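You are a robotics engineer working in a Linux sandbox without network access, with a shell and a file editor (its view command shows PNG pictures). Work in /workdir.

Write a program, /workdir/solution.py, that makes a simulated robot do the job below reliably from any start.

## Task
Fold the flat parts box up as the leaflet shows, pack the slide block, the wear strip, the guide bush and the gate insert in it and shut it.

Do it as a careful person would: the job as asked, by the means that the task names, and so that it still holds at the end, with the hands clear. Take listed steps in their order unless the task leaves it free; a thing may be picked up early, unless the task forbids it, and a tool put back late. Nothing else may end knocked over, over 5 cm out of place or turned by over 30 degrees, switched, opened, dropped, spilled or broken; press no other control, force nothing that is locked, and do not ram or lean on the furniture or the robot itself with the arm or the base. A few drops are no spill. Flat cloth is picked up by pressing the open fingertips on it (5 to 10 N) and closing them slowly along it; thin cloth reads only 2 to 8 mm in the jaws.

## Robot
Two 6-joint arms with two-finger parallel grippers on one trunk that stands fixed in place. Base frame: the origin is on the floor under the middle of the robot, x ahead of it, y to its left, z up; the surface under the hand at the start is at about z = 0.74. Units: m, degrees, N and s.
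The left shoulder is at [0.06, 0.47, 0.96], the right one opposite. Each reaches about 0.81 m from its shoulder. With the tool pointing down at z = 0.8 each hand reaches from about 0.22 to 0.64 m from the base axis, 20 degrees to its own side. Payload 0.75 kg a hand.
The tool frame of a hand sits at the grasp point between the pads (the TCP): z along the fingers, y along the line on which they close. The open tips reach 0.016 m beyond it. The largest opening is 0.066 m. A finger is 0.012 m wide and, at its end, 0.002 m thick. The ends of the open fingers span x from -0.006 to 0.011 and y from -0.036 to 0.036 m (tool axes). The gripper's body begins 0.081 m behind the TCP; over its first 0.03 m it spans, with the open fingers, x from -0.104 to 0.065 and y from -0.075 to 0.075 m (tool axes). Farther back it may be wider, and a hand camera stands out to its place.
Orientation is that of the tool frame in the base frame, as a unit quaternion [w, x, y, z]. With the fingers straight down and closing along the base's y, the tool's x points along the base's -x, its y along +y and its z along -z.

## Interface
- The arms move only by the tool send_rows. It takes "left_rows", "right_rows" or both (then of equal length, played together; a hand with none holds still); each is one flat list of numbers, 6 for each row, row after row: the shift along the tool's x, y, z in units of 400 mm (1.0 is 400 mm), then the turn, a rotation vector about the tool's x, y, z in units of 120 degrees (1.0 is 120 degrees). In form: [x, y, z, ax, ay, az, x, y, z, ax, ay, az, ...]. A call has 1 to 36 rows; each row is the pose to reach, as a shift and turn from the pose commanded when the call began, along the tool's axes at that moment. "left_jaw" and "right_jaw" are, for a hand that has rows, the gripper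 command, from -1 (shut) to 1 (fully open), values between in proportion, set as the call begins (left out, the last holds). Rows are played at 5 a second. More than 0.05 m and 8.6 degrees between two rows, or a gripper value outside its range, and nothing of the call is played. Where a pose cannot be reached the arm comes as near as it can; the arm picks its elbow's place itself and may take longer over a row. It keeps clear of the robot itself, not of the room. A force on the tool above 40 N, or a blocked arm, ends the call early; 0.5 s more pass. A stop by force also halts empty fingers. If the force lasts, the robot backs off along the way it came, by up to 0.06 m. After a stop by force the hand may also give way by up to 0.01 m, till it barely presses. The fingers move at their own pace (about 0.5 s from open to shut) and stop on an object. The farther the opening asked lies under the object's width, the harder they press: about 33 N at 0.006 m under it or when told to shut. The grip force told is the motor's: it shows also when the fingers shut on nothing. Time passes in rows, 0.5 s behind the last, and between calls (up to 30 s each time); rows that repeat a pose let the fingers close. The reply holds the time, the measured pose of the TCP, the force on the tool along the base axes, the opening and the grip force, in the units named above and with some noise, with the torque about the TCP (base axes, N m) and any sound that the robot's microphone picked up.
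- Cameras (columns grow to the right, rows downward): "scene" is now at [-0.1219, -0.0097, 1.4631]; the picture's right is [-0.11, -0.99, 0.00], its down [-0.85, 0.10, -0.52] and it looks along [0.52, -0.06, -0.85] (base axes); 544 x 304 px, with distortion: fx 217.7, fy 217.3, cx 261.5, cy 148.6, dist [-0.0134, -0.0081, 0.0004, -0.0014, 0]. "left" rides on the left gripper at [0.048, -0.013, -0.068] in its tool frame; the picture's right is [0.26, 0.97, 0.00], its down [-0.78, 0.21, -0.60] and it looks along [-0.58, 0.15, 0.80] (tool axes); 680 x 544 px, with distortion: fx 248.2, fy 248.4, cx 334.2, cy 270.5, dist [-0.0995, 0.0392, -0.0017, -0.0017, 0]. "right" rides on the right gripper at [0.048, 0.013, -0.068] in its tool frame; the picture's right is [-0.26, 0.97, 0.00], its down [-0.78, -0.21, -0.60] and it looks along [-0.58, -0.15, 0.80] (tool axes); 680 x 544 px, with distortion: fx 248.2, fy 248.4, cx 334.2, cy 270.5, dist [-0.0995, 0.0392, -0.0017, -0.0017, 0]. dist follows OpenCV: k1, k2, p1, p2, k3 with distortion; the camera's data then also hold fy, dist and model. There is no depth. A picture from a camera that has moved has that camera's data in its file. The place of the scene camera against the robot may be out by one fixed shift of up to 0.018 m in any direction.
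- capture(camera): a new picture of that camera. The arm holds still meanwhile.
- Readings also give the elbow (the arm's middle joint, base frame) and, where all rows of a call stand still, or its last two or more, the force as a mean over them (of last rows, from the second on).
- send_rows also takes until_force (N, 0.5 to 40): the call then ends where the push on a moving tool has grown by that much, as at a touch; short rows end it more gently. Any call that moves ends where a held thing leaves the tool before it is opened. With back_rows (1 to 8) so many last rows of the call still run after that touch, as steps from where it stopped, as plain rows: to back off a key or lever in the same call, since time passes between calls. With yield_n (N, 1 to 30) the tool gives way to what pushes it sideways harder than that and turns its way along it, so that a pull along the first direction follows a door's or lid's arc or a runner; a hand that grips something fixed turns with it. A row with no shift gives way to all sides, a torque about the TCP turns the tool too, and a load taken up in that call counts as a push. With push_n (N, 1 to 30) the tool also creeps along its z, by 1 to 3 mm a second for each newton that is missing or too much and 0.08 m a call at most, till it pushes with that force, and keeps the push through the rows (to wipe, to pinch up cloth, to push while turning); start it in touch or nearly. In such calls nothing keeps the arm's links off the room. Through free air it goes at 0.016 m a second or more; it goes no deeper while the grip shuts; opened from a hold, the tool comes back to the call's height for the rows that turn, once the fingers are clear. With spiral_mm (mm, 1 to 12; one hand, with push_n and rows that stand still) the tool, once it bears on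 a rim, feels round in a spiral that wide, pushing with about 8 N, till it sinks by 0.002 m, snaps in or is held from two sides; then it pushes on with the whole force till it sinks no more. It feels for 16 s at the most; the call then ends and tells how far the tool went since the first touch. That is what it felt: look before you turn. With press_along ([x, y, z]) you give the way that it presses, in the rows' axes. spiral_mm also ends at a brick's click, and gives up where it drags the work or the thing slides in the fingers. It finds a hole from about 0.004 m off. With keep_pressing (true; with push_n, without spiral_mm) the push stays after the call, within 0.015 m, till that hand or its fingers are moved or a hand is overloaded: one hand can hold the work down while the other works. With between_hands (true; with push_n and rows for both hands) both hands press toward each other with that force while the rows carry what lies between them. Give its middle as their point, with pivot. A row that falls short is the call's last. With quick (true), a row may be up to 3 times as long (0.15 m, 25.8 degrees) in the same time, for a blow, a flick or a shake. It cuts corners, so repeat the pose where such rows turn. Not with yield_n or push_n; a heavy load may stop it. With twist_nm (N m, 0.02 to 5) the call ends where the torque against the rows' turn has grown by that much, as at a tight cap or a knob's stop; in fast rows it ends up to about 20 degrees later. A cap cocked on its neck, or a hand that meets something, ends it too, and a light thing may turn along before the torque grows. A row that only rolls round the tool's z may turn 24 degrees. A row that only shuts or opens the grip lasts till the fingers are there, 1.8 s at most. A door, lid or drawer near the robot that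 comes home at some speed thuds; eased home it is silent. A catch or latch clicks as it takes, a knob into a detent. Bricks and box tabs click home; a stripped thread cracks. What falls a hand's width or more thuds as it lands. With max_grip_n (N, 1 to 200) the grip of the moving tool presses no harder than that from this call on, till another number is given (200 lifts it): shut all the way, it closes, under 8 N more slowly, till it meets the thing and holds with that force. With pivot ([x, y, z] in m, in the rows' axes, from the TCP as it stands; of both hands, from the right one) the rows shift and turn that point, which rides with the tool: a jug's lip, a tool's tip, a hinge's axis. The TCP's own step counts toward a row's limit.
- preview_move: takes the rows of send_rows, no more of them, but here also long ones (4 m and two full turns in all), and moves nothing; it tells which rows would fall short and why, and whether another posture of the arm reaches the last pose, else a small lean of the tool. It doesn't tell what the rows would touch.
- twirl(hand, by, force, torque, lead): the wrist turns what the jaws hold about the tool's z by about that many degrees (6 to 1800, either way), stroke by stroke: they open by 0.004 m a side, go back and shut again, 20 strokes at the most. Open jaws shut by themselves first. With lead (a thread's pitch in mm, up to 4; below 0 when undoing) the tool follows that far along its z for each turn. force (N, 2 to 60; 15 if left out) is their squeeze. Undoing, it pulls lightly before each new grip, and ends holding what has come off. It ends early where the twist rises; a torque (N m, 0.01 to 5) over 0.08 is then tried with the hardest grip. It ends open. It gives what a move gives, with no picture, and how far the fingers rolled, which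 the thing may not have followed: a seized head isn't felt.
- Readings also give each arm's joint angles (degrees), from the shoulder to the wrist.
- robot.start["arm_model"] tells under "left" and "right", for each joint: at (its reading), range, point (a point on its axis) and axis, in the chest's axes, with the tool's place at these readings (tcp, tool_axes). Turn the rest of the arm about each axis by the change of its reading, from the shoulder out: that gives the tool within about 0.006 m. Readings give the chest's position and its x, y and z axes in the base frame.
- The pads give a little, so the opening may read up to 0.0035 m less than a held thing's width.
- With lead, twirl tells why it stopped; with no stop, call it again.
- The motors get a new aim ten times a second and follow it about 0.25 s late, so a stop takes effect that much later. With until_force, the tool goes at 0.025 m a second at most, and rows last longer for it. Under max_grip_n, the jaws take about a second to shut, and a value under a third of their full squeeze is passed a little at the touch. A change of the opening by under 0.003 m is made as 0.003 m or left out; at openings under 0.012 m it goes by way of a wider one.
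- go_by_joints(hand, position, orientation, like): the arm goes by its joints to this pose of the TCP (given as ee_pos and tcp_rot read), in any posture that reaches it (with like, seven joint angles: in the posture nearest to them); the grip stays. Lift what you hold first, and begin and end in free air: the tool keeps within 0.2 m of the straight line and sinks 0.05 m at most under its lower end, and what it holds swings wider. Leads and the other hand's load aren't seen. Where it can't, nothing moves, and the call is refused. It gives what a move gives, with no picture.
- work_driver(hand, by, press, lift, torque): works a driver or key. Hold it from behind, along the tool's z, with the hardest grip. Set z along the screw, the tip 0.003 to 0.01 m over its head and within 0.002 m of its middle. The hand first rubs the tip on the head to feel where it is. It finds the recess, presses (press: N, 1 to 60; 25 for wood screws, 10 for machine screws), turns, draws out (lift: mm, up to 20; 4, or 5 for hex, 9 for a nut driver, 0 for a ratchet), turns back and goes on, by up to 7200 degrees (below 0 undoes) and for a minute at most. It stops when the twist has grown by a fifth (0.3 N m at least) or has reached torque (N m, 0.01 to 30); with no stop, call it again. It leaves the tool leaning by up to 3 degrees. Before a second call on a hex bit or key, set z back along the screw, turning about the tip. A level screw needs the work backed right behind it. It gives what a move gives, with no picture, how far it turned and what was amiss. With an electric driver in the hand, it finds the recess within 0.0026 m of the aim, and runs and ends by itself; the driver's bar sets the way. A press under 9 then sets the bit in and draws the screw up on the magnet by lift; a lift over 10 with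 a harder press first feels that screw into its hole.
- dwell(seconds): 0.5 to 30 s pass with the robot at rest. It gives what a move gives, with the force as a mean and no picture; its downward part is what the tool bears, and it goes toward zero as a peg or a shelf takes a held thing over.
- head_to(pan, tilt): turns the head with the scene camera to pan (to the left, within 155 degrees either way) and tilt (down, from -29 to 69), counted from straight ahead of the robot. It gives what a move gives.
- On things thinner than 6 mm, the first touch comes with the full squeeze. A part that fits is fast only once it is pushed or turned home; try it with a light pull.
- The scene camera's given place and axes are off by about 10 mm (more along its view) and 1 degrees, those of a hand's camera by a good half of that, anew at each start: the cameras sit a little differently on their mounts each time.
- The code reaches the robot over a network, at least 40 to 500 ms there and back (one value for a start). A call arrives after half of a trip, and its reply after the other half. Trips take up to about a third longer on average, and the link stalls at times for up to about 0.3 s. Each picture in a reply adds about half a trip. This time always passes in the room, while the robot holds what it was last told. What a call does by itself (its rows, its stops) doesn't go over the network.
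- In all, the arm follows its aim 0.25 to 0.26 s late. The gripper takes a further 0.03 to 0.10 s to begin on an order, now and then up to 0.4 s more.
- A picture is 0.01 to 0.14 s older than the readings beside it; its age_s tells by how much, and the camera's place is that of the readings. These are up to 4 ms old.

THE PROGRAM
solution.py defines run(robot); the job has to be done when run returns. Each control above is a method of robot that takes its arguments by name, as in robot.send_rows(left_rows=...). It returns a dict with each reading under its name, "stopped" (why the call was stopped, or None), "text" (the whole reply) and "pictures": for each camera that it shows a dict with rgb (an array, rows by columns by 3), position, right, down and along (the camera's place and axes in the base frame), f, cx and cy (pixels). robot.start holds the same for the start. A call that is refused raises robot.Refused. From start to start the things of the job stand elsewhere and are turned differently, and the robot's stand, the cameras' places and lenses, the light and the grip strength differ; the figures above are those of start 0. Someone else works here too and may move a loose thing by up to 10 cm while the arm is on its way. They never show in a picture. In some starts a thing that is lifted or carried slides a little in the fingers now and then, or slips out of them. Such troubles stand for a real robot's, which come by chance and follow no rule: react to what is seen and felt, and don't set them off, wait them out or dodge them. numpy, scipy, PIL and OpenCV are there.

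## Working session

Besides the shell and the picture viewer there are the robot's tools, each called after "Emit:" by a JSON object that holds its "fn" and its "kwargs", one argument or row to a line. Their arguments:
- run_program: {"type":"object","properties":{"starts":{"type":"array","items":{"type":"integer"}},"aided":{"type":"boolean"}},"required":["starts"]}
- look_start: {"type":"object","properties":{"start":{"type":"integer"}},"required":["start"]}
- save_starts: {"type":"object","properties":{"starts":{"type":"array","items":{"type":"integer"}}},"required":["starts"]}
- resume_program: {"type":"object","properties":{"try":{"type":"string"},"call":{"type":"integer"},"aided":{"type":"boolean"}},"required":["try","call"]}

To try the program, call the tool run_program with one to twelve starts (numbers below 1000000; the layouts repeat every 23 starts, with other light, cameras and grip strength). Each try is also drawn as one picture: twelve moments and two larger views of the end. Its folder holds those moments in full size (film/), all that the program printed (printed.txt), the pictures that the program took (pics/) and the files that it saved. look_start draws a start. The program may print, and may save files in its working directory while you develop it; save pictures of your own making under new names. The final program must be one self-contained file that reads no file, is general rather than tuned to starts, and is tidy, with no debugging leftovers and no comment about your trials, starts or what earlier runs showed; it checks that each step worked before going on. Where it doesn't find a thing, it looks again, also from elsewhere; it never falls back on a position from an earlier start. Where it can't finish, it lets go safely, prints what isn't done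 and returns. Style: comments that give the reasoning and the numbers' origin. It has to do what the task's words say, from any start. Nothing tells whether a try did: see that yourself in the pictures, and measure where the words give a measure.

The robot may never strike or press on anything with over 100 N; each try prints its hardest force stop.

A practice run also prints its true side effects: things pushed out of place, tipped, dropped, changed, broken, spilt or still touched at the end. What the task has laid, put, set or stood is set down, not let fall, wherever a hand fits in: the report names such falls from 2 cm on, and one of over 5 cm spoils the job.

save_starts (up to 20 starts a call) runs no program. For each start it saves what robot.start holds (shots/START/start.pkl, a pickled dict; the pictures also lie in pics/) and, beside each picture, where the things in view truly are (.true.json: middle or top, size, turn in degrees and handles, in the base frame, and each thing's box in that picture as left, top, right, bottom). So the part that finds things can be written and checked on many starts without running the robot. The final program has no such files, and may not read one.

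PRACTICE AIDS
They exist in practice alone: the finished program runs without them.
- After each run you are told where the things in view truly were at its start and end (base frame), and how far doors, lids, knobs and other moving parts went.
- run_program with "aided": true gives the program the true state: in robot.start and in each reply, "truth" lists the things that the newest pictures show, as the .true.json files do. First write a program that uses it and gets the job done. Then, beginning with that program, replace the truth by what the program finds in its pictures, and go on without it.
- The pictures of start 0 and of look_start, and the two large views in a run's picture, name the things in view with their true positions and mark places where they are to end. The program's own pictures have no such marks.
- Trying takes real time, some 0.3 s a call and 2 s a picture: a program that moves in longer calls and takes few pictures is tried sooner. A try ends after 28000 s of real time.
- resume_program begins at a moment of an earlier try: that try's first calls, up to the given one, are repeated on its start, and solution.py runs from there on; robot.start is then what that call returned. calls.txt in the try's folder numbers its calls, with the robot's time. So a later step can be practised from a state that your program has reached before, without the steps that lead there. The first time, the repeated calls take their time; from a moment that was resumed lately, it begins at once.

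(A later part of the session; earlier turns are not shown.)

```bash
cd /workdir; cat dev/lib.py dev/dbg.py dev/e.py dev/x.sh dev/build.sh dev/last.sh dev/load.py dev/mont.py dev/layouts.py
```

```text
def deg(**k): return {n.replace('_',' '):v*DEG for n,v in k.items()}
def hover(H,a,box,name,along):
    T=raised(Fork(H,a,box,name,along,13*MM).goal(0,OPEN).T,HOVER)
    if apart(a.aim,T)[0]>.03 or apart(a.aim,T)[1]>.12: H.go(a,T)
def raise_panel(H,a,box,name,along):
    for i in range(5):
        hover(H,a,box,name,along)
        box=see(H,a,box,{name:(box.folds[name]-6*DEG,(30 if name=='top' else 60)*DEG)} if i else None,slack=28*MM)
        if box.folds[name]+(box.folds['inner'] if name=='top' else 0)>20*DEG: return box
        pump(H,a,box,name,along)
    raise GiveUp(name)
def shift_box(H,a,box,x,y,yaw):
    gs=[]
    for name in ('right side','left side'):
        up=box.changed({name:88*DEG}); there=Box(x,y,yaw*DEG,up.folds)
        g=edge_grip(H,a,name,0,[blend(up,there,k/4) for k in range(5)]); gs.append((g.ease,name,g,up,there))
    _,name,g,up,there=max(gs,key=lambda k:k[0]); log('shift by',name,g.ease/DEG)
    H.go(a,raised(g.tool(up),.08)); box=see(H,a,box); rest=box.folds[name]; up=box.changed({name:88*DEG})
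    g.take(up,44*MM); g.bring(Box(x,y,yaw*DEG,up.folds),1,15*MM); g.release(44*MM)
    return see(H,a,g.box.changed({name:rest}))
def pin_pose(l,p):
    to=(l.shoulder-p)*[1,1,0]
    for t in range(20,60,3):
        T=placed(p,leaning(t*DEG,to,np.cross(to,Z)),TIP+X*4*MM*0)
        if l.ease(T)>8*DEG: log('pin lean',t,l.solve(T)/DEG); return T
    raise GiveUp('pin')
def straddle(box,x,y,z,tilt,opening,side=-1):
    R=box.frame[:3,:3]@turn(X*tilt*DEG)@axes(-Z,side*Y)
    return placed(carry(box.frame,np.array([x,y,z])*MM),R,finger(-side,opening*MM))
def fing(a,box,side=-1):
    return 'B%s A%s w%.1f F%s'%(inbox(box,carry(a.tool,finger(-side,a.width)))[1:],inbox(box,carry(a.tool,finger(side,a.width)))[1:],a.width/MM,a.force)
def tip(phi,top=35):
    tilt=top*np.clip((phi-40)/50,0,1); phi=phi*DEG
    u=np.array([-np.cos(phi),np.sin(phi)]); n=np.array([-np.sin(phi),-np.cos(phi)]); w=np.array([-np.sin(tilt*DEG),np.cos(tilt*DEG)])
    c=np.array([-71.4,1.4])+1.4*n
    return (*(c+56*u-9*w if phi<(90-tilt)*DEG else c+48*u),tilt)
def edge_press(H,l,box,press=15,along=0.,lean=26,opening=46):
    Rb=box.frame[:3,:3]
    R=Rb@leaning(lean*DEG,-X,Y)
    if R[:,0]@Rb[:,0]<0: R=Rb@leaning(lean*DEG,-X,-Y)
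    def T(angle): return placed(carry(box.changed({'left side':angle}).panel_poses()['left side'],[-.1407,along,CARD/2]),R)
    a0=box.folds['left side']; log('press ease',l.ease(T(a0))/DEG,l.ease(T(90*DEG))/DEG,l.solve(T(a0))/DEG)
    H.go(l,raised(T(a0),.06)); H.move(l,raised(T(a0),.006),jaw=opening*MM,step=15*MM); H.settle(l); log('  before',H.lag(l)/MM)
    H.play({l:[T(a0),Push(T(a0),-3*Z),Push(T(a0),-4*Z)]+[Push(T(t),-5*Z) for t in np.linspace(a0,89*DEG,4)]+[Push(T(89*DEG),-press*Z)]*2})
    log('  pressed',H.lag(l)/MM,l.force,snap(H,'left'))
    return box.changed({'left side':89*DEG})
def hold_left(H,l,box,stand,depth=11,squeeze=10,press=10,gy=8,lean=75):
    held=box.changed(deg(left_side=66)); there=Box(stand[0],stand[1],stand[2]*DEG,{**held.folds,'left side':lean*DEG})
    p=np.array([-.1407+depth*MM,gy*MM,CARD/2])
    h=max((Grip(H,l,'left side',p,X,[held,there],(s,)) for s in (1,-1)),key=lambda h:-h.tool(held)[:3,0]@box.frame[:3,1]); log('left ease',h.ease/DEG)
    H.go(l,raised(backed(h.tool(held),.04),.05)); h.take(held,44*MM); h.bring(there,1)
    R=h.tool(there)[:3,:3]; p[0]-=depth*MM/2
    path=[Push(placed(carry(there.changed(deg(left_side=t)).panel_poses()['left side'],p),R,TIP-Z*depth*MM/2),-Z*f) for t,f in zip([lean,lean,lean,80,85,90,90,90],[3,5,press,press,press,press,press,press])]
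    H.play({l:path},{l:0},max_grip_n=squeeze)
    log('held',snap(H,'left'),H.lag(l)/MM,l.width/MM,l.force,news(H.reply))
    return there.changed(deg(left_side=90))
def pump_front(H,a,box,shove=6):
    ridge=carry(inverse(box.frame)@box.panel_poses()['inner'],[0,-.1274,0]); reach=-ridge[1]-.0714
    fork=Fork(H,a,box,'front',0,min(OPEN-2.5*MM-reach,20*MM)); span=fork.inset+reach; log('inset %.1f span %.1f'%(fork.inset/MM,span/MM))
    T=fork.goal(fork.flat,OPEN).T; out=pose(None,fork.out*18*MM)
    H.move(a,out@raised(T,70*MM),out@raised(T,(12+56*np.sin(box.folds['front']))*MM),step=15*MM,jaw=OPEN); H.move(a,raised(T,7*MM)); H.settle(a)
    (fork.play([T,fork.goal(fork.flat,OPEN,9,2),fork.goal(fork.flat,OPEN,18,3)]) and
     fork.prise(span,10,19,[(-1,1,3,5,7.5,10),range(13,38,3)],shove) and fork.lower(37*DEG,10) and fork.prise(span-2*MM,7,15,[range(2,43,4)],shove/2))
    log('   pump stop',H.reply['stopped'],a.force)
    fork.leave()
def hold_ear(H,l,box,press=14,lean=33,s=30):
    name='left back ear'; shut=box.changed(deg(left_side=91))
    p=np.array([-.123,.068+s*MM,CARD/2]); inward=X*np.cos(lean*DEG)+Y*np.sin(lean*DEG)
    h=max((Grip(H,l,name,p,inward,[shut],(k,)) for k in (1,-1)),key=lambda h:-h.tool(shut)[2,0]); log('left ease',h.ease/DEG,l.solve(h.tool(shut))/DEG)
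    R=h.tool(shut)[:3,:3]
    def T(t): return placed(carry(box.changed(deg(left_side=t)).panel_poses()[name],p),R)
    t0=box.folds['left side']/DEG
    H.go(l,raised(backed(T(t0),.04),.04)); h.take(box,26*MM,T(t0))
    H.play({l:[Push(T(t),-Z*f) for t,f in zip(np.r_[t0,np.linspace(t0,91,4),91,91],[3,5,7,9,11,press,press])]})
    log('held',snap(H,'left'),H.lag(l)/MM,l.width/MM,l.force,news(H.reply))
    return shut
def hold_ear(H,l,box,press=18,lean=33,s=34):
    name='left back ear'; shut=box.changed(deg(left_side=93))
    p=np.array([-.123,.068+s*MM,CARD/2]); inward=X*np.cos(lean*DEG)+Y*np.sin(lean*DEG)
    h=max((Grip(H,l,name,p,inward,[shut],(k,)) for k in (1,-1)),key=lambda h:-h.tool(shut)[2,0]); log('left ease',h.ease/DEG,l.solve(h.tool(shut))/DEG)
    H.go(l,raised(backed(h.tool(box),.03),.05)); h.take(box,26*MM)
    h.bring(shut,6); H.play({l:[Push(h.tool(shut),-Z*f) for f in (12,press,press)]})
    log('held',snap(H,'left'),H.lag(l)/MM,l.width/MM,l.force,news(H.reply))
    return shut
def pump_front(H,a,box,shove=5):
    ridge=carry(inverse(box.frame)@box.panel_poses()['inner'],[0,-.1274,0]); reach=-ridge[1]-.0714
    fork=Fork(H,a,box,'front',0,min(OPEN-2.5*MM-reach,20*MM)); span=fork.inset+reach; log('inset %.1f span %.1f'%(fork.inset/MM,span/MM))
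    T=fork.goal(fork.flat,OPEN).T; out=pose(None,fork.out*18*MM)
    H.move(a,out@raised(T,70*MM),out@raised(T,(12+56*np.sin(box.folds['front']))*MM),step=15*MM,jaw=OPEN); H.move(a,raised(T,7*MM)); H.settle(a)
    fork.play([T,fork.goal(fork.flat,OPEN,6,2)]+[fork.goal(t*DEG,OPEN,10) for t in (0,7,14,21,28)]); tips(fork,'tilt')
    for w in (54,42,32):
        fork.play([fork.goal(28*DEG,w*MM,10)],w*MM)
    tips(fork,'over')
    fork.play([fork.goal(t*DEG,32*MM,8,2) for t in (22,16,11,11)]); tips(fork,'flat')
    fork.play([fork.goal(t*DEG,32*MM,8) for t in (20,28)])
    for w in (48,66): fork.play([fork.goal(28*DEG,w*MM,10)],w*MM)
    fork.play([fork.goal(t*DEG,OPEN,10) for t in (21,14,7,0)]+[fork.goal(fork.flat,OPEN,18,3)]); tips(fork,'back')
    (fork.prise(span,10,19,[(-1,1,3,5,7.5,10),range(13,38,3)],shove) and fork.lower(37*DEG,10) and fork.prise(span-2*MM,7,15,[range(2,43,4)],shove/2))
    log('   pump stop',H.reply['stopped'],a.force)
    fork.leave()
def take_ear(H,l,box,lean=36,s=34):
    name='left back ear'; shut=box.changed(deg(left_side=93))
    p=np.array([-.123,.068+s*MM,CARD/2]); inward=X*np.cos(lean*DEG)+Y*np.sin(lean*DEG)
    h=max((Grip(H,l,name,p,inward,[shut],(k,)) for k in (1,-1)),key=lambda h:-h.tool(shut)[2,0]); log('left ease',h.ease/DEG,l.solve(h.tool(shut))/DEG)
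    H.go(l,raised(backed(h.tool(box),.03),.05)); h.take(box,26*MM)
    h.bring(box.changed(deg(left_side=80)),10)
    return h
def tip(phi,top=35,deep=6):
    tilt=top*np.clip((phi-40)/45,0,1); phi=phi*DEG
    u=np.array([-np.cos(phi),np.sin(phi)]); n=np.array([-np.sin(phi),-np.cos(phi)]); w=np.array([-np.sin(tilt*DEG),np.cos(tilt*DEG)])
    c=np.array([-71.4,1.4])+1.4*n
    return (*(c+55*u-deep*w if phi<(90-tilt)*DEG else c+(55-deep)*u),tilt)
def roll(H,box,x=-35):
    a,l=H.right,H.left
    H.go(a,raised(straddle(box,x,-128,0,0,66),.13))
    h=take_ear(H,l,box)
    box=see(H,a,h.box)
    Yb=box.frame[:3,1]
    f0=box.folds['front']/DEG; p=tip(f0)
    T=straddle(box,x,p[0]-6,p[1],0,66)
    H.move(a,raised(T,.07),raised(T,.02),step=20*MM); H.move(a,T); H.settle(a); log(fing(a,box))
    def st(*a_,jaw=None,f=0,d=0,**o):
        ok=H.play({a:[Push(straddle(box,x,*w),Yb*f-Z*d) for w in a_]},None if jaw is None else {a:jaw*MM},**o); log(snap(H,'right'),fing(a,box),H.lag(l)/MM,news(H.reply)); assert ok
    st(*[(*tip(ph,32),66) for ph in np.arange(f0,47,4)],f=1)
    shut=h.box.changed(deg(left_side=93)); h.bring(shut,10); H.play({l:[Push(h.tool(shut),-Z*18)]*2})
    st(*[(*tip(ph,32),66) for ph in np.arange(50,87,4)],f=2)
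    y,z,t=tip(86,32)
    save(H,'upright',box=box)
    st(*[(y,z,t,w) for w in (40,34)],jaw=34,f=2,max_grip_n=6)
    assert a.width<.04
    y,z,_=tip(81)
    st(*[(y,z-3*k/6,t-(t-15)*k/6,34) for k in range(1,7)],f=1)
    st(*[(y,z-3-3*k/6,15-15*k/6,34) for k in range(1,7)],f=1)
    st(*[(y+3,z,0,24) for z in (38,33,28)],jaw=24,f=1,max_grip_n=15)
    st(*[(-74,z,0,15) for z in (25,22,18)],jaw=15,f=1)
    save(H,'hook',box=box)
    st(*[(-72.8,15,0,10)]*5,jaw=0,max_grip_n=15)
    st(*[(-72.8,15,0,10)]*5,jaw=0,max_grip_n=200)
    save(H,'squeezed',box=box)
def ear(H,a,box,name,press,deepest=160,back=92):
    side=PANELS[name][0]; up=box.changed({side:90*DEG}); deep=up.changed({name:deepest*DEG})
    g=ear_grip(H,a,name,[up,blend(up,deep,.5),deep]); log(name,'ease',g.ease/DEG)
    H.go(a,raised(g.tool(up),.07)); box=see(H,a,box); 
    rest=box.folds[side]; up=box.changed({side:90*DEG})
    T=g.tool(up); T[:3,3]+=(carry(g.tool(box),TIP)-carry(T,TIP))*[1,1,0]/2
    g.take(up,44*MM,T)
    g.bend(deepest*DEG,press); log(snap(H,'right'),a.force,H.lag(a)/MM)
    g.bend(back*DEG,1); g.release(30*MM)
    return see(H,a,g.box.changed({side:rest,name:back*DEG}),{name:((back-25)*DEG,(back+15)*DEG)})
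def press_over(H,a,box,name,along=0,steps=((145,6),(160,12),(170,18),(170,25))):
    point,axis=crease_line(name); out=PANELS[name][1]
    p=point+np.abs(axis)*along+out*(panel_length(name)-14*MM)
    S=[box.changed({name:t*DEG}) for t in (88,122)]
    g=Grip(H,a,name,p,-out,S); H.go(a,raised(g.tool(S[0]),.07)); box=see(H,a,box); S=[box.changed({name:t*DEG}) for t in (88,122)]
    g.take(S[0],44*MM); g.bring(S[1],3)
    side=-1 if g.seat[2,1]>0 else 1     # the finger on the outer face
    def goal(t,tilt,w,f):
        R=g.tool(box.changed({name:(90+tilt)*DEG}))[:3,:3]; at=finger(side,w)
        return Push(placed(carry(box.changed({name:t*DEG}).panel_poses()[name],p-Z*CARD/2),R,at),-Z*f,at)
    H.play({a:[goal(t,32,2.8*MM,4) for t in (126,130)]+[goal(134,32,w*MM,5) for w in (14,14)]},{a:14*MM}); log('open',snap(H,'right'),a.force,news(H.reply))
    H.play({a:[goal(134,t,22*MM,5) for t in (26,20,14,8)]},{a:22*MM}); log('upright',snap(H,'right'),a.force)
    t0=134
    for t,f in steps:
        H.play({a:[goal(u,8,22*MM,f) for u in np.linspace(t0,t,4)[1:]]}); t0=t; log(t,f,snap(H,'right'),a.force,H.lag(a,finger(side,22*MM))/MM,news(H.reply))
    H.play({a:[goal(u,0,22*MM,0) for u in np.linspace(t0,95,7)]}); H.move(a,raised(a.aim,.07),step=20*MM)
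    return see(H,a,box,{name:(60*DEG,100*DEG)})
import pickle, time, json
np.set_printoptions(precision=1,suppress=True,linewidth=200)
LOG=open('log.txt','w')
def log(*a): print(*a,file=LOG); LOG.flush()
SHORT={'right side':'RS','left side':'LS','back wall':'BW','front wall':'FW','wall top':'WT','inner wall':'IW','right back ear':'RBE','left back ear':'LBE','right front ear':'RFE','left front ear':'LFE','lid':'LID','lid flap':'FLAP','right lid wing':'RW','left lid wing':'LW'}
TRUE={'right side':'right side','left side':'left side','back wall':'back','front wall':'front','wall top':'top','inner wall':'inner','right back ear':'right back ear','left back ear':'left back ear','right front ear':'right front ear','left front ear':'left front ear','lid':'lid','lid flap':'flap','right lid wing':'right wing','left lid wing':'left wing'}
def tstr(r):
    o=[]
    for t in r.get('truth') or []:
        n=t['name'].replace('flat parts box','').strip()
        if n=='': o.insert(0,'[%.0f %.0f %.0f y%d t%s]'%(*(np.array(t['centre'])*1000),t['yaw'],t['tilt']))
        elif 'now' in t and abs(t['now'])>1.5: o.append('%s=%d'%(SHORT[n],round(t['now'])))
    return ' '.join(o)
def true_box(r,old=None):
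    T={t['name'].replace('flat parts box','').strip():t for t in r.get('truth') or []}
    if '' not in T: return old
    t=T['']; yaw=t['yaw']*DEG
    f=dict(old.folds) if old else {}
    f.update({TRUE[n]:t['now']*DEG for n,t in T.items() if n in TRUE})
    return Box(T['']['centre'][0],T['']['centre'][1],yaw,f)
class Count:
    def __init__(s,r,n=0): s.r=r; s.n=n; s.start=r.start; s.Refused=r.Refused; s.truth=r.start
    def __getattr__(s,k):
        f=getattr(s.r,k)
        def g(**kw):
            r=f(**kw); s.n+=1
            if r.get('truth'): s.truth=r
            return r
        return g
def save(H,name,quiet=False,**kw):
    pickle.dump(dict(n=H.robot.n,arms=[{**vars(a),'goal':vars(a.goal)} for a in H.arms],kw={k:(('box',dict(x=v.x,y=v.y,yaw=v.yaw,folds=v.folds)) if isinstance(v,Box) else v) for k,v in kw.items()}),open(name+'.ck','wb')); log('  ck',H.robot.n) if quiet else log('CHECKPOINT',name,H.robot.n,'t=%.0f'%H.reply['time'])
def restore(robot):
    import base64
    d=pickle.loads(base64.b64decode(CK)); H=Hands.__new__(Hands); H.robot=Count(robot,d['n']); H.left,H.right=H.arms=Arm('left'),Arm('right'); H.reply=robot.start
    for a,v in zip(H.arms,d['arms']): vars(a).update(v); a.goal=Push(**v['goal']) if v.get('goal') else Push(a.aim)
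    return H,{k:(Box(**v[1]) if isinstance(v,tuple) and v[0]=='box' else v) for k,v in d['kw'].items()}
def snap(H,*cams):
    for c in cams or ('scene',): H.robot.capture(camera=c)
    return tstr(H.robot.truth)
def inbox(box,p): return carry(inverse(box.frame),p)/MM

def bstr(b): return '[%.1f %.1f y%.1f] '%(b.x/MM,b.y/MM,b.yaw/DEG)+' '.join('%s=%d'%(SHORT[k],round(b.folds[n]/DEG)) for k,n in TRUE.items() if abs(b.folds[n])>1.5*DEG)
NV=[0]
def keep(H,v,box=None):
    NV[0]+=1; pickle.dump(dict(rgb=v.rgb,focal=v.focal,centre=v.centre,dist=v.dist,camera=v.camera,truth=H.robot.truth.get('truth'),box=box and dict(x=box.x,y=box.y,yaw=box.yaw,folds=box.folds)),open('view%03d.pkl'%H.robot.n,'wb'))
def overview(H,a,box,at=(0,.05,0),height=.2):
    target=carry(box.frame,at); best=None
    for roll in np.radians(np.arange(0,360,30)):
        R=axes(-Z,heading(roll)); T=placed(target-R@turn(-Y*22*DEG)@Z*(height+.084),R,a.mount[:3,3])
        if a.ease(T)>.1 and body_corners(T)[:,0].min()>DECK_EDGE:
            c=np.abs(a.solve(T)-a.joints).max()
            if best is None or c<best[0]: best=(c,T)
    H.go(a,best[1]); H.set_jaws(a,OPEN,max_grip_n=200); return H.look(a)
def cheat(H,a,box,**k):
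    v=overview(H,a,box,**k); keep(H,v,box); t=true_box(H.robot.truth,box)
    off=getattr(cheat,'off',None)
    b=box.changed(t.folds) if off is None or t is box else t.changed(shift=off)
    b=refine([v],b,[n for n in CREASES if abs(b.folds[n])>2*DEG],reaches=(12,8,5,3,2))
    if off is None: cheat.off=(b.x-t.x,b.y-t.y,0)
    log('  seen',bstr(b),'fit %.2f'%b.fit,'| true',tstr(H.robot.truth)); return b

PICS=[False]
def tips(f,what):
    a=f.arm; o=[]
    for sd in (-f.side,f.side):
        p=carry(a.tool,finger(sd,a.width))-f.pin; o.append('(%.1f %.1f)'%((p@f.out-f.inset)/MM,(p[2]+CARD)/MM))
    log('     ',what,'A',o[0],'B',o[1],'w %.1f g %.1f'%(a.width/MM,f.hands.reply[a.name+'_grasp_force']),a.force,(snap(f.hands,a.name),f.hands.robot.n) if PICS[0] else '')
OFF=[-.006,.001,0]
def see(H,a,box,unsure=None,slack=20*MM):
    H.set_jaws(a,OPEN,max_grip_n=200); v=H.look(a); keep(H,v,box)
    b=follow([v],box,unsure,slack)
    log('seen',bstr(b),'fit %.2f'%b.fit,'| true',tstr(H.robot.truth))
    t=true_box(H.robot.truth,box)
    if b.fit<.75 or any(abs(t.folds[n]-b.folds[n])>8*DEG for n in CREASES):
        b=refine([v],t.changed(shift=OFF),[n for n in CREASES if abs(t.folds[n])>2*DEG],reaches=(12,8,5,3,2)); log('  CHEAT',bstr(b),'fit %.2f'%b.fit)
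    save(H,'%03d'%H.robot.n,box=b,quiet=True)
    return b
def news(r): return ' / '.join(x for x in r['text'].split('\n') if x and not x.startswith(('left_','right_','time:','chest ','head pan','left joints allow','right joints allow')))[:500]
def run(robot):
    H,kw=restore(robot); box=kw['box']; a=H.right; l=H.left
    box=press_over(H,a,box,'right side')
    for n in ('right back ear','right front ear'): box=ear(H,a,box,n,2,-85,-40)
    box=press_over(H,a,box,'right side')
#!/bin/bash
cd /workdir; cat dev/lib.py dev/e.py > /tmp/exp.py; dev/build.sh /tmp/exp.py $1
#!/bin/bash
# build.sh exp.py [checkpoint.ck] : sources + debug helpers + experiment
cd /workdir; for f in src/[a-y]_*.py dev/dbg.py "$1"; do cat $f; echo; echo; done > solution.py
if [ -n "$2" ]; then echo "CK='$(base64 -w0 $2)'" >> solution.py; python3 -c "import pickle;print('resume call',pickle.load(open('$2','rb'))['n'])"; fi
python3 -m py_compile solution.py && rm -rf __pycache__
#!/bin/bash
d=$(ls -d /workdir/runs/* | tail -1); echo $d; cat $d/log.txt; tail -5 $d/printed.txt
import glob,pickle,sys,json,time
for f in sorted(glob.glob('/workdir/src/[a-y]_*.py')): exec(open(f).read())
np.set_printoptions(precision=1,suppress=True,linewidth=200)
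from PIL import Image
def pic(f):
    c=json.load(open(f+'.json')); c['rgb']=np.array(Image.open(f+'.png').convert('RGB')); return c
def things(s):
    T={}
    for c in ['scene','right','left']:
        for t in json.load(open(f'/workdir/shots/{s}/pics/000_{c}.true.json'))['things']: T.setdefault(t['name'],t)
    return T
def draw(v,o,sc=1):
    im=cv2.resize(v.rgb,None,fx=sc,fy=sc,interpolation=cv2.INTER_CUBIC).copy()
    for u,f,d in zip(o.pixels,o.found,o.offset): cv2.circle(im,tuple(int(round(k)) for k in (u+.5)*sc-.5),1,(0,200,0) if f and abs(d)<1 else (255,0,0),-1)
    return im
import sys
from PIL import Image, ImageDraw
# mont.py out cols scale rot files...
out,cols,sc,rot=sys.argv[1],int(sys.argv[2]),float(sys.argv[3]),int(sys.argv[4])
ims=[]
for f in sys.argv[5:]:
    im=Image.open(f).convert('RGB')
    if rot and 'scene' not in f and 'film' not in f: im=im.rotate(rot)
    im=im.resize((int(im.width*sc),int(im.height*sc)),Image.LANCZOS)
    ImageDraw.Draw(im).text((3,3),f.split('/')[-1],fill=(255,0,0))
    ims.append(im)
w=max(i.width for i in ims);h=max(i.height for i in ims)
W=Image.new('RGB',(w*cols,h*((len(ims)+cols-1)//cols)))
for k,i in enumerate(ims): W.paste(i,((k%cols)*w,(k//cols)*h))
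W.save(out)
import json,numpy as np
LAY=[]
for s in range(23):
    d=json.load(open(f'/workdir/shots/{s}/pics/000_scene.true.json')); L=d if isinstance(d,list) else d.get('things',d)
    LAY.append({t['name']:t for t in L})
def rect(t):
    a=np.radians(t['yaw']); R=np.array([[np.cos(a),-np.sin(a)],[np.sin(a),np.cos(a)]]); w,h=np.array(t['size'][:2])/2
    return np.array([[w,h],[-w,h],[-w,-h],[w,-h]])@R.T+t['centre'][:2]
```

```bash
cd /workdir; cat src/e_see.py src/f_survey.py src/g_follow.py
```

```text
# ---------------------------------------------------------------- finding and following the box
GRID = 4 * MM
MAP_X, MAP_Y = np.arange(0.0, 0.95, GRID), np.arange(-0.8, 0.5, GRID)


def top_view(view, image, height=TABLE):
    """An image of a view laid onto a level plane (rows along x, columns along y), and where it is valid."""
    gx, gy = np.meshgrid(MAP_X, MAP_Y, indexing="ij")
    pixels = view.project(np.stack([gx, gy, 0 * gx + height], -1))
    u = pixels.astype(np.float32)
    return cv2.remap(image, u[..., 0], u[..., 1], cv2.INTER_LINEAR), view.shows(pixels)


def paleness(view):
    """Top view of how much less yellow than the table's wood each place is: 0 wood, 1 card."""
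    rgb, valid = top_view(view, view.rgb.astype(np.float32))
    tint = np.log((rgb[..., 2] + 5) / (rgb[..., 0] + 5))
    middle = valid & (np.abs(MAP_X - 0.48) < 0.2)[:, None] & (np.abs(MAP_Y + 0.2) < 0.35)
    wood, card = np.percentile(tint[middle], [20, 85])
    return (tint - wood) / (card - wood), rgb, valid


def stamp(outlines, yaw, size):
    """Outlines (mm) turned by yaw, filled on a square of map cells with the origin in its middle."""
    image = np.zeros((size, size), np.uint8)
    for outline in outlines:
        cells = np.array(outline) * MM @ turn(Z * yaw)[:2, :2].T / GRID + size // 2
        cv2.fillPoly(image, [np.round(cells[:, ::-1] * 16).astype(np.int32)], 1, shift=4)
    return image


def best_stamp(evidence, outlines, yaws, size):
    """Place (x, y, yaw) where outlines hold most positive evidence and a 20 mm band round them least."""
    best = (-np.inf,)
    for yaw in yaws:
        inside = stamp(outlines, yaw, size)
        template = 2.0 * inside - cv2.dilate(inside, np.ones((11, 11), np.uint8))
        template[cv2.erode(inside, np.ones((11, 11), np.uint8)) > 0] = 0.3
        fit = cv2.filter2D(evidence.astype(np.float32), -1, template.astype(np.float32), borderType=cv2.BORDER_CONSTANT)
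        i, j = np.unravel_index(fit.argmax(), fit.shape)
        best = max(best, (fit[i, j] / np.abs(template).sum(), MAP_X[i], MAP_Y[j], yaw))
    return best


def find_blank(view):
    """The flat blank in a scene picture, or None."""
    pale, rgb, valid = paleness(view)
    bright = rgb[..., 2] > 0.62 * np.percentile(rgb[..., 2][valid], 97)
    evidence = np.where(bright, np.clip(4 * (pale - 0.5), -1, 1), -1) * valid
    outlines = [piece for name in PANELS for piece in PANELS[name][3]]
    match, x, y, yaw = best_stamp(evidence, outlines, np.radians(np.arange(-180, 180, 3)), 171)
    return Box(x, y, yaw) if match > 0.4 else None


def align_camera(view, box, slack):
    """Correct a view's camera so that the box's borders fit; returns how many do, and the covariance.

    A coarse search over shifts of up to `slack` on the table comes first, as the blank has many
    parallel edges that a local fit could confuse."""
    outline = Outline(view, box)
    if len(outline.local) < 40:
        return 0, None

    def contrast(shift):
        return border_score(view, outline, view.project(carry(box.changed(shift=shift).frame, outline.local)), 4)

    shifts = np.arange(-slack, slack + MM, 5 * MM)
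    turns = np.arange(-slack, slack + MM, 15 * MM) * 3.5
    shift = max(((dx, dy, da) for dx in shifts for dy in shifts for da in turns), key=contrast)
    view.camera = box.frame @ inverse(box.changed(shift=shift).frame) @ view.camera
    poses = box.panel_poses()
    for reach in (16, 10, 6, 4, 3, 2):
        outline = Outline(view, box)
        outline.snap(reach)
        x = np.zeros(6)
        for _ in range(3):
            weights = 1 / np.hypot(1, outline.misfit(poses, view.camera @ nudge(x)) * 3 / reach)
            x, covariance = least_squares(
                lambda x: np.r_[outline.misfit(poses, view.camera @ nudge(x)) * weights, x[:3] / 0.01, x[3:] / 0.05], x, 1)
        view.camera = view.camera @ nudge(x)
    return np.mean(outline.found & (np.abs(outline.offset) < 1)), covariance


def finger_edges():
    """Points on the three straight borders that each open fingertip shows its hand's camera."""
    edges = []
    for s in (1, -1):
        near, far = finger(s) + 4.9 * MM * X, finger(s) - 5 * MM * X
        inner, outer = np.array([-0.34, 0.09 * s, -1]) * MM, np.array([0.23, 0.37 * s, -1]) * MM
        back = near + 1.6 * MM * s * Y
        edges += [(near - 2 * MM * X, far + 2 * MM * X), (far + 3 * inner, far + 38 * inner), (back + 2 * outer, back + 20 * outer)]
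    return np.array([np.linspace(a, b, 12) for a, b in edges]) + 0.3 * MM * Z


class FingerPicture:
    """The black fingers against the brightest background that any of a hand's pictures had."""

    def __init__(self, arm, views):
        self.arm, self.view, self.points = arm, views[0], finger_edges()
        self.image = cv2.GaussianBlur(np.max([v.rgb.mean(2) for v in views], 0), (0, 0), 0.7)
        shifts = np.stack(np.meshgrid(*[np.arange(-n, n + 1, 2) * MM for n in (12, 12, 30)]), -1).reshape(-1, 3)
        self.mount_error = np.r_[max(shifts, key=self.contrast), 0, 0, 0]
        for reach in (6, 3):
            pixels, self.normals = self.borders(self.mount_error)
            steps = np.arange(-reach, reach + 0.1, 0.25)
            level = self.view.sample(self.image, pixels[:, :, None] + steps[:, None] * self.normals[:, :, None])
            self.targets = pixels + steps[2:-2][np.abs(level[..., 4:] - level[..., :-4]).argmax(-1)][..., None] * self.normals
            self.trust = 1
            for _ in range(2):
                self.mount_error, _ = least_squares(lambda x: np.r_[self.misfit(x), x / MOUNT_SPREAD], self.mount_error, 2)
                self.trust = 1 / np.hypot(1, self.misfit(self.mount_error) / self.trust)

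    def borders(self, mount_error):
        pixels = self.view.project(self.points, self.arm.mount @ nudge(mount_error))
        along = pixels[:, -1:] - pixels[:, :1]
        return pixels, along[..., ::-1] * [1, -1] / np.linalg.norm(along, axis=-1, keepdims=True)

    def contrast(self, shift):
        pixels, normals = self.borders(np.r_[shift, 0, 0, 0])
        return np.abs(self.view.sample(self.image, pixels + 4 * normals) - self.view.sample(self.image, pixels - 4 * normals)).sum()

    def misfit(self, mount_error):
        return np.sum((self.borders(mount_error)[0] - self.targets) * self.normals, -1).ravel() * self.trust


# How far the joints' zeros and a camera's seat may be out: the robot's description gives 2 to 6
# degrees at the hand, and about 6 mm (more along the view) and 0.6 degrees at the mount.
ZERO_SPREAD = np.radians([1.2, 1.2, 1.2, 3, 3, 3])
MOUNT_SPREAD = np.r_[4 * MM, 4 * MM, 10 * MM, [0.7 * DEG] * 3]


class Sighting:
    """A hand camera's pose as the flat blank showed it, beside the readings of that moment."""

    def __init__(self, arm, view, box, covariance):
        self.arm, self.joints, self.read_pose = arm, arm.joints, arm.read_pose
        self.camera_in_box = inverse(box.frame) @ view.camera
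        spread = 4 * covariance + np.diag([0.4 * MM] * 3 + [0.12 * DEG] * 3) ** 2
        self.weights = np.linalg.inv(np.linalg.cholesky(spread))

    def misfit(self, box, errors):
        tool = self.arm.corrected(self.joints, self.read_pose, errors[:6])
        miss = inverse(box.frame @ self.camera_in_box) @ tool @ self.arm.mount @ nudge(errors[6:])
        return self.weights @ np.r_[miss[:3, 3], rotvec_of(miss[:3, :3])]


def adjust(arms, box, sightings, fingers):
    """Fit the joints' zeros, the cameras' seats and the blank's place to all sightings at once."""
    spread = np.r_[0.05, 0.05, 0.2, np.tile(np.r_[ZERO_SPREAD, MOUNT_SPREAD], len(arms))]

    def misfits(x):
        errors, moved = dict(zip(arms, x[3:].reshape(-1, 12))), box.changed(shift=x[:3])
        return [s.misfit(moved, errors[s.arm]) for s in sightings] + [f.misfit(errors[f.arm][6:]) for f in fingers]

    x = np.concatenate([np.zeros(3)] + [np.r_[arm.zero_errors, arm.mount_error] for arm in arms])
    trust = np.ones(len(sightings) + len(fingers))
    for _ in range(3):
        x, _ = least_squares(lambda x: np.concatenate([x / spread] + [m * w for m, w in zip(misfits(x), trust)]), x, 1)
        trust = [1 / np.hypot(1, np.sqrt(np.mean(m ** 2)) / 2) for m in misfits(x)]
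    for arm, errors in zip(arms, x[3:].reshape(-1, 12)):
        arm.zero_errors, arm.mount_error = errors[:6], errors[6:]
    return box.changed(shift=x[:3])
# ---------------------------------------------------------------- looking round and calibrating
DOWN = axes(-Z, Y)
PARK = {"left": placed([0.30, 0.33, 1.03], DOWN), "right": placed([0.31, -0.42, 1.03], DOWN)}
# The robot's own deck overhangs the table out to x = 0.16; the leaflet stands from x = 0.64 on.
DECK_EDGE, LEAFLET = 0.16, 0.64


def leaning(tilt, toward, y):
    """Tool axes with the hand leaning from upright toward a level direction."""
    return axes(-Z * np.cos(tilt) - unit(toward) * np.sin(tilt), y)


def heading(angle):
    return np.array([np.cos(angle), np.sin(angle), 0])


def body_corners(T):
    """Corners of the gripper's body and of the wrist behind it (from the robot's description)."""
    return carry(T, [(x, y, z) for x in (-0.104, 0.065) for y in (-0.075, 0.075) for z in (-0.081, -0.111)]
                 + [(x, y, -HAND) for x in (-0.04, 0.04) for y in (-0.04, 0.04)])


def viewpoints(arm, target, count):
    """Tool poses whose camera sees the target, chosen to differ as much as they can in every joint."""
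    choice = []
    for tilt, distance in ((0, 0.3), (25, 0.24), (45, 0.24), (55, 0.3)):
        for azimuth in np.radians(np.arange(0, 360, 30 if tilt else 360)):
            for roll in np.radians(np.arange(0, 360, 30)):
                R = leaning(tilt * DEG, heading(azimuth), heading(roll))
                # The fingers hide the lower half of the picture; the upper half's middle lies 20 degrees off the tool's z.
                T = placed(target - R @ turn(-Y * 20 * DEG) @ Z * distance, R, arm.mount[:3, 3])
                corners = np.vstack([body_corners(T), carry(T, TIP)])
                if (arm.ease(T) > 10 * DEG and corners[:, 2].min() > TABLE + 0.085
                        and DECK_EDGE + 0.03 < corners[:, 0].min() and corners[:, 0].max() < LEAFLET):
                    q = arm.solve(T)
                    if abs(q[3]) < 65 * DEG and abs(q[5]) < 140 * DEG:
                        choice.append((q * [3, 3, 2, 1, 1.5, 0.5], T))
    if len(choice) < count:
        raise GiveUp(f"the {arm.name} hand finds no place to look at the box from")
    chosen = [max(choice, key=lambda c: c[1][2, 3] - c[1][2, 2])]
    while len(chosen) < count:
        chosen.append(max(choice, key=lambda c: min(np.linalg.norm(c[0] - d[0]) for d in chosen)))
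    route = [chosen.pop(0)]
    while chosen:
        route.append(chosen.pop(int(np.argmin([np.abs(c[0] - route[-1][0]).max() for c in chosen]))))
    return [T for _, T in route]


def calibrate(hands, box):
    """Use the flat blank as a target to find where hands and cameras truly are; returns the blank's place."""
    sightings, fingers = [], []
    for arm in (hands.right, hands.left):
        target = carry(box.frame, [0, 0.02, 0])
        home = (arm.shoulder - target) * [1, 1, 0]
        target += unit(home) * max(np.linalg.norm(home) - 0.64, 0)
        views, used = [], 0
        for T in viewpoints(arm, target, 9):
            hands.go(arm, T)
            hands.set_jaws(arm, OPEN)
            views.append(hands.look(arm))
            fit, covariance = align_camera(views[-1], box, (75, 45, 30, 15)[min(used, 3)] * MM)
            log(arm.name, 'fit %.2f' % fit, (views[-1].camera[:3, 3] - arm.camera[:3, 3]) / MM, arm.joints / DEG)  #DBG
            if fit > 0.75:
                used += 1
                sightings.append(Sighting(arm, views[-1], box, covariance))
                box = adjust(hands.arms, box, sightings, fingers)
        if used < 5:
            raise GiveUp(f"the {arm.name} hand's camera does not make out the flat box")
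        fingers.append(FingerPicture(arm, views))
        box = adjust(hands.arms, box, sightings, fingers)
        log(arm.name, 'zero', arm.zero_errors / DEG, 'mount', arm.mount_error[:3] / MM, arm.mount_error[3:] / DEG, 'finger px %.2f' % np.abs(fingers[-1].misfit(arm.mount_error)).mean(), 'box %.1f %.1f %.2f' % (box.x / MM, box.y / MM, box.yaw / DEG))  #DBG
        hands.go(arm, PARK[arm.name])
    return box
def refine(views, box, free, reaches=(8, 5, 3, 2), panels=PANELS, unsure=()):
    """Fit the box's place and the named creases to the white borders in the views."""
    spread = np.r_[10 * MM, 10 * MM, 4 * DEG, [(8 if n in unsure else 2) * DEG for n in free],
                   np.tile([0.7 * MM] * 3 + [0.25 * DEG] * 3, len(views))]
    x = np.zeros(len(spread))

    def unpack(x):
        folds = {name: box.folds[name] + change for name, change in zip(free, x[3:])}
        return box.changed(folds, x[:3]), [c @ nudge(n) for c, n in zip(cameras, x[3 + len(free):].reshape(-1, 6))]

    def misfits(x):
        moved, nudged = unpack(x)
        poses = moved.panel_poses()
        return np.concatenate([o.misfit(poses, c) for o, c in zip(outlines, nudged)])

    cameras = [view.camera for view in views]
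    for reach in reaches:
        moved, nudged = unpack(x)
        outlines = [Outline(view, moved, camera, panels) for view, camera in zip(views, nudged)]
        for outline in outlines:
            outline.snap(reach)
        for _ in range(2):
            # Neighbouring border points share their errors, so each counts as a 2 px measurement.
            weights = 0.5 / np.hypot(1, misfits(x) * 3 / reach)
            x, covariance = least_squares(lambda x: np.r_[misfits(x) * weights, x / spread], x, 1)
    moved, _ = unpack(x)
    good = np.concatenate([o.found for o in outlines]) & (np.abs(misfits(x)) < 1.2)
    moved.fit = good.mean() if len(good) > 30 else 0.0
    moved.doubt = dict(zip(free, np.sqrt(np.diag(covariance))[3:]))
    moved.outlines = outlines  #DBG
    return moved


def family(name):
    """A panel and all that hangs on it."""
    return [name] + [n for child in CREASES if PANELS[child][0] == name for n in family(child)]


def border_score(view, outline, pixels, width):
    """Sum of the steps in brightness across supposed borders."""
    level = view.log_blue[width]
    step = view.sample(level, pixels - width * outline.normals) - view.sample(level, pixels + width * outline.normals)
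    return np.sum(np.clip(step, -0.4, 0.4) * view.shows(pixels))


def follow(views, box, unsure=None, slack=20 * MM):
    """Find the box again near where it was; `unsure` gives ranges for creases that may have changed much.

    The wall top is too narrow to be searched for alone; it is taken to fold as far as the inner wall."""
    unsure = unsure or {}
    known = [n for n in PANELS if not any(n in family(name) for name in unsure)]
    outlines = [Outline(view, box, panels=known) for view in views]

    def place_score(shift):
        move = box.changed(shift=shift).frame @ inverse(box.frame)
        return sum(border_score(v, o, v.project(carry(move, o.points)), 4) for v, o in zip(views, outlines))

    shifts = np.arange(-slack, slack + MM, 4 * MM)
    turns = np.arange(-slack, slack + MM, 5 * MM) * 6
    box = box.changed(shift=max(((dx, dy, da) for dx in shifts for dy in shifts for da in turns), key=place_score))
    box = refine(views, box, [], (8, 5, 3), panels=known)
    loose = []
    for name, (least, most) in unsure.items():
        names = ("top", "inner") if name == "top" else (name,)
        loose += names

        def fold_score(trial):
            outlines = [Outline(view, trial, panels=family(name)) for view in views]
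            return sum(border_score(v, o, o.pixels, 2) for v, o in zip(views, outlines))

        box = max((box.changed(dict.fromkeys(names, angle)) for angle in np.arange(least, most + DEG, 2 * DEG / len(names))),
                  key=fold_score)
    return refine(views, box, [n for n in CREASES if n in loose or abs(box.folds[n]) > 3 * DEG], (4, 3, 2), unsure=loose)
```

```bash
cd /workdir; cat runs/049_start0/log.txt | cut -c1-260; ls runs/049_start0 runs/049_start0/pics | head -80; ls start0 start0/pics pics
```

```text
seen [360.0 -287.6 y-67.1] RS=73 fit 0.98 | true [366 -288 741 y-67 t0] RS=72
  ck 98
   grip width 2.1 [-1.3  1.6  8.3] [ 3.2 -5.8 -0.5]
open [359 -263 741 y-71 t0] RS=105 [-4.9 -5.6  4.9] 
upright [357 -247 741 y-72 t0] RS=72 [ 8.2  4.1 -5.9]
145 6 [356 -244 741 y-72 t0] RS=73 [-2.9 -2.2  2.9] [4.6 1.1 3.4] 
160 12 [354 -238 741 y-73 t0] RS=74 [-0.4 -0.9  4.3] [6.7 0.5 5.9] 
170 18 [354 -237 741 y-73 t0] RS=74 [-2.  -2.8 19.7] [6.7 1.2 3.3] 
170 25 [354 -237 741 y-73 t0] RS=74 [-2.8 -4.5 28.2] [6.8 0.9 3.8] 
seen [350.7 -249.4 y-70.6] RS=65 fit 0.99 | true [357 -250 742 y-71 t0] RS=65
  ck 119
right back ear ease 36.28134946652203
seen [351.0 -249.0 y-70.6] RS=65 fit 0.99 | true [357 -250 742 y-71 t0] RS=65
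  ck 122
   grip width 1.8 [-0.6  0.8  5.6] [ 2.2 -3.9  1.6]
[356 -247 742 y-72 t1] RBE=-84 RS=86 [10.   3.3 -3. ] [ 1.3 -0.2  1.4]
seen [350.7 -244.4 y-72.2] RS=65 RBE=-41 fit 0.58 | true [355 -247 742 y-72 t0] RBE=-39 RS=80
  CHEAT [350.0 -244.9 y-72.1] RS=80 RBE=-39 fit 0.81
  ck 134
right front ear ease 20.773305851103075
seen [348.7 -246.6 y-71.8] RS=81 RBE=-39 fit 0.92 | true [355 -247 742 y-72 t0] RS=80 RBE=-39
  ck 137
   grip width 1.8 [-0.5  0.   3.5] [1.5 2.4 1.9]
[355 -247 741 y-73 t0] RFE=-84 RS=90 RBE=-39 [-6.  -2.3  2.7] [1.9 1.6 2.3]
seen [348.0 -245.8 y-71.7] RS=81 RBE=-38 RFE=-42 fit 0.84 | true [356 -245 742 y-72 t0] RFE=-39 RS=80 RBE=-39
  ck 149
seen [349.2 -244.7 y-71.4] RS=80 RBE=-38 RFE=-41 fit 0.88 | true [356 -245 742 y-72 t0] RS=80 RBE=-39 RFE=-39
  ck 152
   grip width 1.8 [0.6 0.  3.2] [ 0.9 -1.2  1.1]
open [348 -219 741 y-75 t0] RS=106 RBE=-39 RFE=-39 [-5.4 -5.7  4.6] 
upright [346 -205 742 y-75 t0] RS=80 RBE=-39 RFE=-39 [ 7.6  5.5 -5.6]
145 6 [346 -205 742 y-75 t0] RS=80 RBE=-39 RFE=-39 [-6.1 -4.1  4.1] [4.1 1.2 3.8] 
160 12 [345 -203 742 y-76 t0] RS=82 RFE=-40 RBE=-39 [-4.9 -3.7  4. ] [7.9 1.5 6.4] 
170 18 [346 -202 741 y-76 t0] RS=83 RFE=-40 RBE=-39 [-7.5 -6.9 22. ] [6.6 0.6 3.7] 
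170 25 [346 -201 741 y-76 t0] RS=83 RFE=-40 RBE=-39 [-3.8 -5.  28.7] [6.5 0.4 4.1] 
seen [341.7 -223.8 y-71.4] RS=85 RBE=-38 RFE=-41 fit 0.54 | true [349 -216 744 y-74 t1] RS=75 RBE=-38 RFE=-35
  CHEAT [340.6 -214.6 y-73.5] RS=75 RBE=-38 RFE=-35 fit 0.70
  ck 174
runs/049_start0:
098.ck
119.ck
122.ck
134.ck
137.ck
149.ck
152.ck
174.ck
calls.txt
film
film.png
log.txt
pics
printed.txt
solution.py
view098.pkl
view119.pkl
view122.pkl
view134.pkl
view137.pkl
view149.pkl
view152.pkl
view174.pkl

runs/049_start0/pics:
118_right.json
118_right.png
122_right.json
122_right.png
130_right.json
130_right.png
132_right.json
132_right.png
134_right.json
134_right.png
136_right.json
136_right.png
139_right.json
139_right.png
141_right.json
141_right.png
145_right.json
145_right.png
149_right.json
149_right.png
157_right.json
157_right.png
162_right.json
162_right.png
166_right.json
166_right.png
174_right.json
174_right.png
179_right.json
179_right.png
182_right.json
182_right.png
191_right.json
191_right.png
193_right.json
193_right.png
196_right.json
196_right.png
198_right.json
198_right.png
200_right.json
200_right.png
202_right.json
202_right.png
206_right.json
206_right.png
pics:

start0:
pics

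start0/pics:
000_left.json
000_left.png
000_right.json
000_right.png
000_scene.json
000_scene.png
```

View /workdir/start0/pics/000_scene.png

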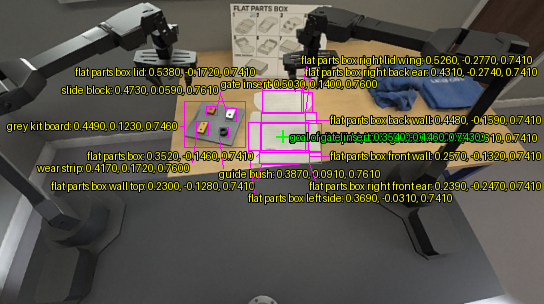

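```bash
cd /workdir; for r in 031 032 044 048; do echo "== $r"; awk '/^def run\(robot\)/{p=1} p&&!/^CK=/' runs/${r}_start0/solution.py | cut -c1-220 | head -30; done; cat runs/048_start0/log.txt | cut -c1-230; cat runs/049_start0/printed.txt | tail -5
```

```text
== 031
def run(robot):
    H,kw=restore(robot); box=kw['box']; a=H.right
    name='left side'
    box=raise_panel(H,a,box,name,0)
    g0=box.changed({name:box.folds[name]+27*DEG})
    g=edge_grip(H,a,name,0,[g0,g0.changed({name:90*DEG}),g0.changed({name:135*DEG})]); log('ease',g.ease/DEG)
    g.scoop(box,g0.folds[name]); log(snap(H,'right'))
    g.bend(90*DEG,2); log(snap(H,'right'),a.force)
    g.bend(140*DEG); log(snap(H,'right'),a.force,H.lag(a)/MM)
    g.bend(85*DEG,1); g.bring(Box(.40,-.25,-95*DEG,g.box.folds),1,15*MM); g.bend(76*DEG,0); g.release()
    box=g.box; hover(H,a,box,name,0); box=see(H,a,box,{name:(30*DEG,90*DEG)})
    for name,press in (('right back ear',4),('right front ear',2),('left front ear',4),('left back ear',6)):
        box=ear(H,a,box,name,press)


== 032
def run(robot):
    H,kw=restore(robot); box=kw['box']; a=H.right; l=H.left
    box=shift_box(H,a,box,.37,-.27,-150)
    box=raise_panel(H,a,box,'top',0)
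    h=(box.folds['top']+box.folds['inner'])/2+14*DEG
    S=[box.changed(s) for s in (dict(top=h,inner=h),deg(top=45,inner=45),deg(top=72,inner=72),deg(front=92,top=26,inner=26))]
    g=edge_grip(H,a,'inner',0,S); log('ease',g.ease/DEG)
    g.scoop(box,S[0]); log(snap(H,'right'))
    for s,N in ((deg(top=72,inner=72),3),(deg(front=40,top=40,inner=40),1),(deg(front=92,top=26,inner=26),2),(deg(front=45,top=34,inner=34),0)):
        g.bring(g.box.changed(s),N); log(snap(H,'right'),a.force,H.lag(a)/MM)
    g.release(44*MM); box=see(H,a,g.box,{'front':(10*DEG,70*DEG),'top':(10*DEG,50*DEG)})
    box=shift_box(H,a,box,.35,-.20,-95)
    save(H,'hem',box=box)


== 044
def run(robot):
    H,kw=restore(robot); box=kw['box']; a=H.right; l=H.left
    PICS[0]=True
    hover(H,a,box,'front',0); box=see(H,a,box)
    pump_front(H,a,box)
    box=see(H,a,box,{'front':(0,60*DEG)},slack=28*MM)
    box=shift_box(H,a,box,.355,-.18,-85)
    save(H,'stand',box=box)
    H.go(a,raised(straddle(box,10,-128,0,0,66),.13))
    box=hold_ear(H,l,box)
    box=see(H,a,box)
    save(H,'held',box=box)


== 048
def run(robot):
    H,kw=restore(robot); box=kw['box']; a=H.right; l=H.left; x=-35
    Yb=box.frame[:3,1]
    def st(*a_,jaw=None,f=0,d=0,**o):
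        ok=H.play({a:[Push(straddle(box,x,*w),Yb*f-Z*d) for w in a_]},None if jaw is None else {a:jaw*MM},**o); log(snap(H,'right'),fing(a,box),H.lag(l)/MM,news(H.reply)[-90:])
    y,z,t=tip(86,32)
    st(*[(y,z,t,w) for w in (52,46,46)],jaw=34,f=2,max_grip_n=6)
    y,z,_=tip(83)
    for z0,z1,t0,t1,j in ((z,z,32,22,34),(z,z-2,22,11,34),(z-2,z-4,11,0,34),(z-4,38,0,0,24),(38,30,0,0,24),(30,23,0,0,15),(23,17,0,0,15)):
        w=a.width/MM
        st(*[(y if j>24 else y+2 if j>15 else -74,z0+(z1-z0)*k/4,t0+(t1-t0)*k/4,w) for k in range(1,5)],jaw=j,f=1,max_grip_n=6)
    save(H,'hook',box=box)
    st(*[(-72.8,15,0,10)]*5,jaw=0,max_grip_n=15)
    st(*[(-72.8,15,0,10)]*5,jaw=0,max_grip_n=200)
    save(H,'squeezed',box=box)


[368 -181 742 y-83 t0] LBE=87 IW=73 WT=5 LFE=90 FW=87 LS=92 RFE=99 RBE=83 B[-71.9  50.7] A[-38.8  71.6] w39.2 F[-2.4 -1.2  1.4] [ 0.  -5.   1.9] stops so far: 1, the hardest at 42 N
[369 -182 741 y-83 t0] LBE=87 IW=74 WT=5 LFE=90 FW=88 LS=92 RFE=98 RBE=83 B[-72.2  52.5] A[-40.9  65.6] w33.9 F[-3.5 -6.7  4.5] [ 0.1 -5.   1.8] stops so far: 1, the hardest at 42 N
[369 -181 741 y-83 t0] LBE=87 IW=75 WT=7 LFE=90 FW=91 LS=92 RFE=104 RBE=83 B[-70.4  55.2] A[-37.5  62.4] w33.6 F[-5.  -9.3 16. ] [ 0.1 -5.2  1.9] stops so far: 1, the hardest at 42 N
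[369 -181 741 y-83 t0] LBE=87 IW=78 WT=10 LFE=90 FW=91 LS=92 RFE=106 RBE=83 B[-68.8  58.3] A[-36.3  59.3] w32.5 F[-10.4 -14.2  26.3] [ 0.  -5.4  2.1] stops so far: 1, the hardest at 42 N
[369 -181 741 y-83 t0] LBE=87 IW=80 WT=11 LFE=90 FW=91 LS=92 RFE=106 RBE=83 B[-65.2  56.4] A[-36.9  57.2] w28.3 F[-7.2 -8.  36. ] [-0.3 -5.5  2. ] stops so far: 1, the hardest at 42 N
   STOP stops so far: 2, the hardest at 44 N / stopped in row 3 (right hand): the force on the tool passed its limit at 44 N (the readings are from after the stop); the commanded pose is now the measured one
[369 -181 741 y-83 t0] LBE=86 IW=82 WT=9 LFE=90 FW=91 LS=92 RFE=106 RBE=83 B[-66.1  56.9] A[-41.6  57.8] w24.5 F[-0.9 -0.3  4.4] [ 0.  -6.   0.8] at 44 N (the readings are from after the stop); the commanded pose is now the measur
   STOP stops so far: 3, the hardest at 46 N / stopped in row 3 (right hand): the force on the tool passed its limit at 46 N (the readings are from after the stop); the commanded pose is now the measured one
[370 -181 742 y-83 t0] LBE=86 LFE=104 IW=82 WT=9 FW=91 LS=92 RFE=106 RBE=83 B[-64.5  56.9] A[-43.5  57.7] w21.0 F[-1.6 -0.3  3.2] [-1.3 -6.5  0.6] at 46 N (the readings are from after the stop); the commanded pose is now the measu
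   STOP stops so far: 4, the hardest at 54 N / stopped in row 3 (right hand): the force on the tool passed its limit at 54 N (the readings are from after the stop); the commanded pose is now the measured one
[373 -178 741 y-84 t0] LBE=85 LFE=110 WT=10 IW=81 FW=91 LS=92 RFE=105 RBE=83 B[-60.3  56.6] A[-42.6  57.5] w17.8 F[-7.3 -8.  16.9] [-5.2 -8.9  0.9] at 54 N (the readings are from after the stop); the commanded pose is now the meas
CHECKPOINT hook 331 t=486
   STOP stops so far: 5, the hardest at 54 N / stopped in row 3 (right hand): the force on the tool passed its limit at 46 N (the readings are from after the stop); the commanded pose is now the measured one
[374 -177 742 y-84 t0] LBE=85 LFE=90 WT=6 IW=85 FW=90 LS=92 RFE=102 RBE=83 B[-62.3  57.3] A[-43.4  58.3] w18.9 F[-4.9 -8.1 44. ] [-6.3 -9.7  0.7] at 46 N (the readings are from after the stop); the commanded pose is now the measur
   STOP stops so far: 6, the hardest at 54 N / stopped in row 3 (right hand): the force on the tool passed its limit at 47 N (the readings are from after the stop); the commanded pose is now the measured one
[381 -175 742 y-83 t0] LBE=85 LFE=93 WT=8 IW=82 FW=91 LS=92 RFE=101 RBE=83 B[-50.5  58.8] A[-50.5  58.8] w0.0 F[-1.2 -1.3  2.5] [-12.2 -13.5   0.5] at 47 N (the readings are from after the stop); the commanded pose is now the meas
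CHECKPOINT squeezed 335 t=490
```

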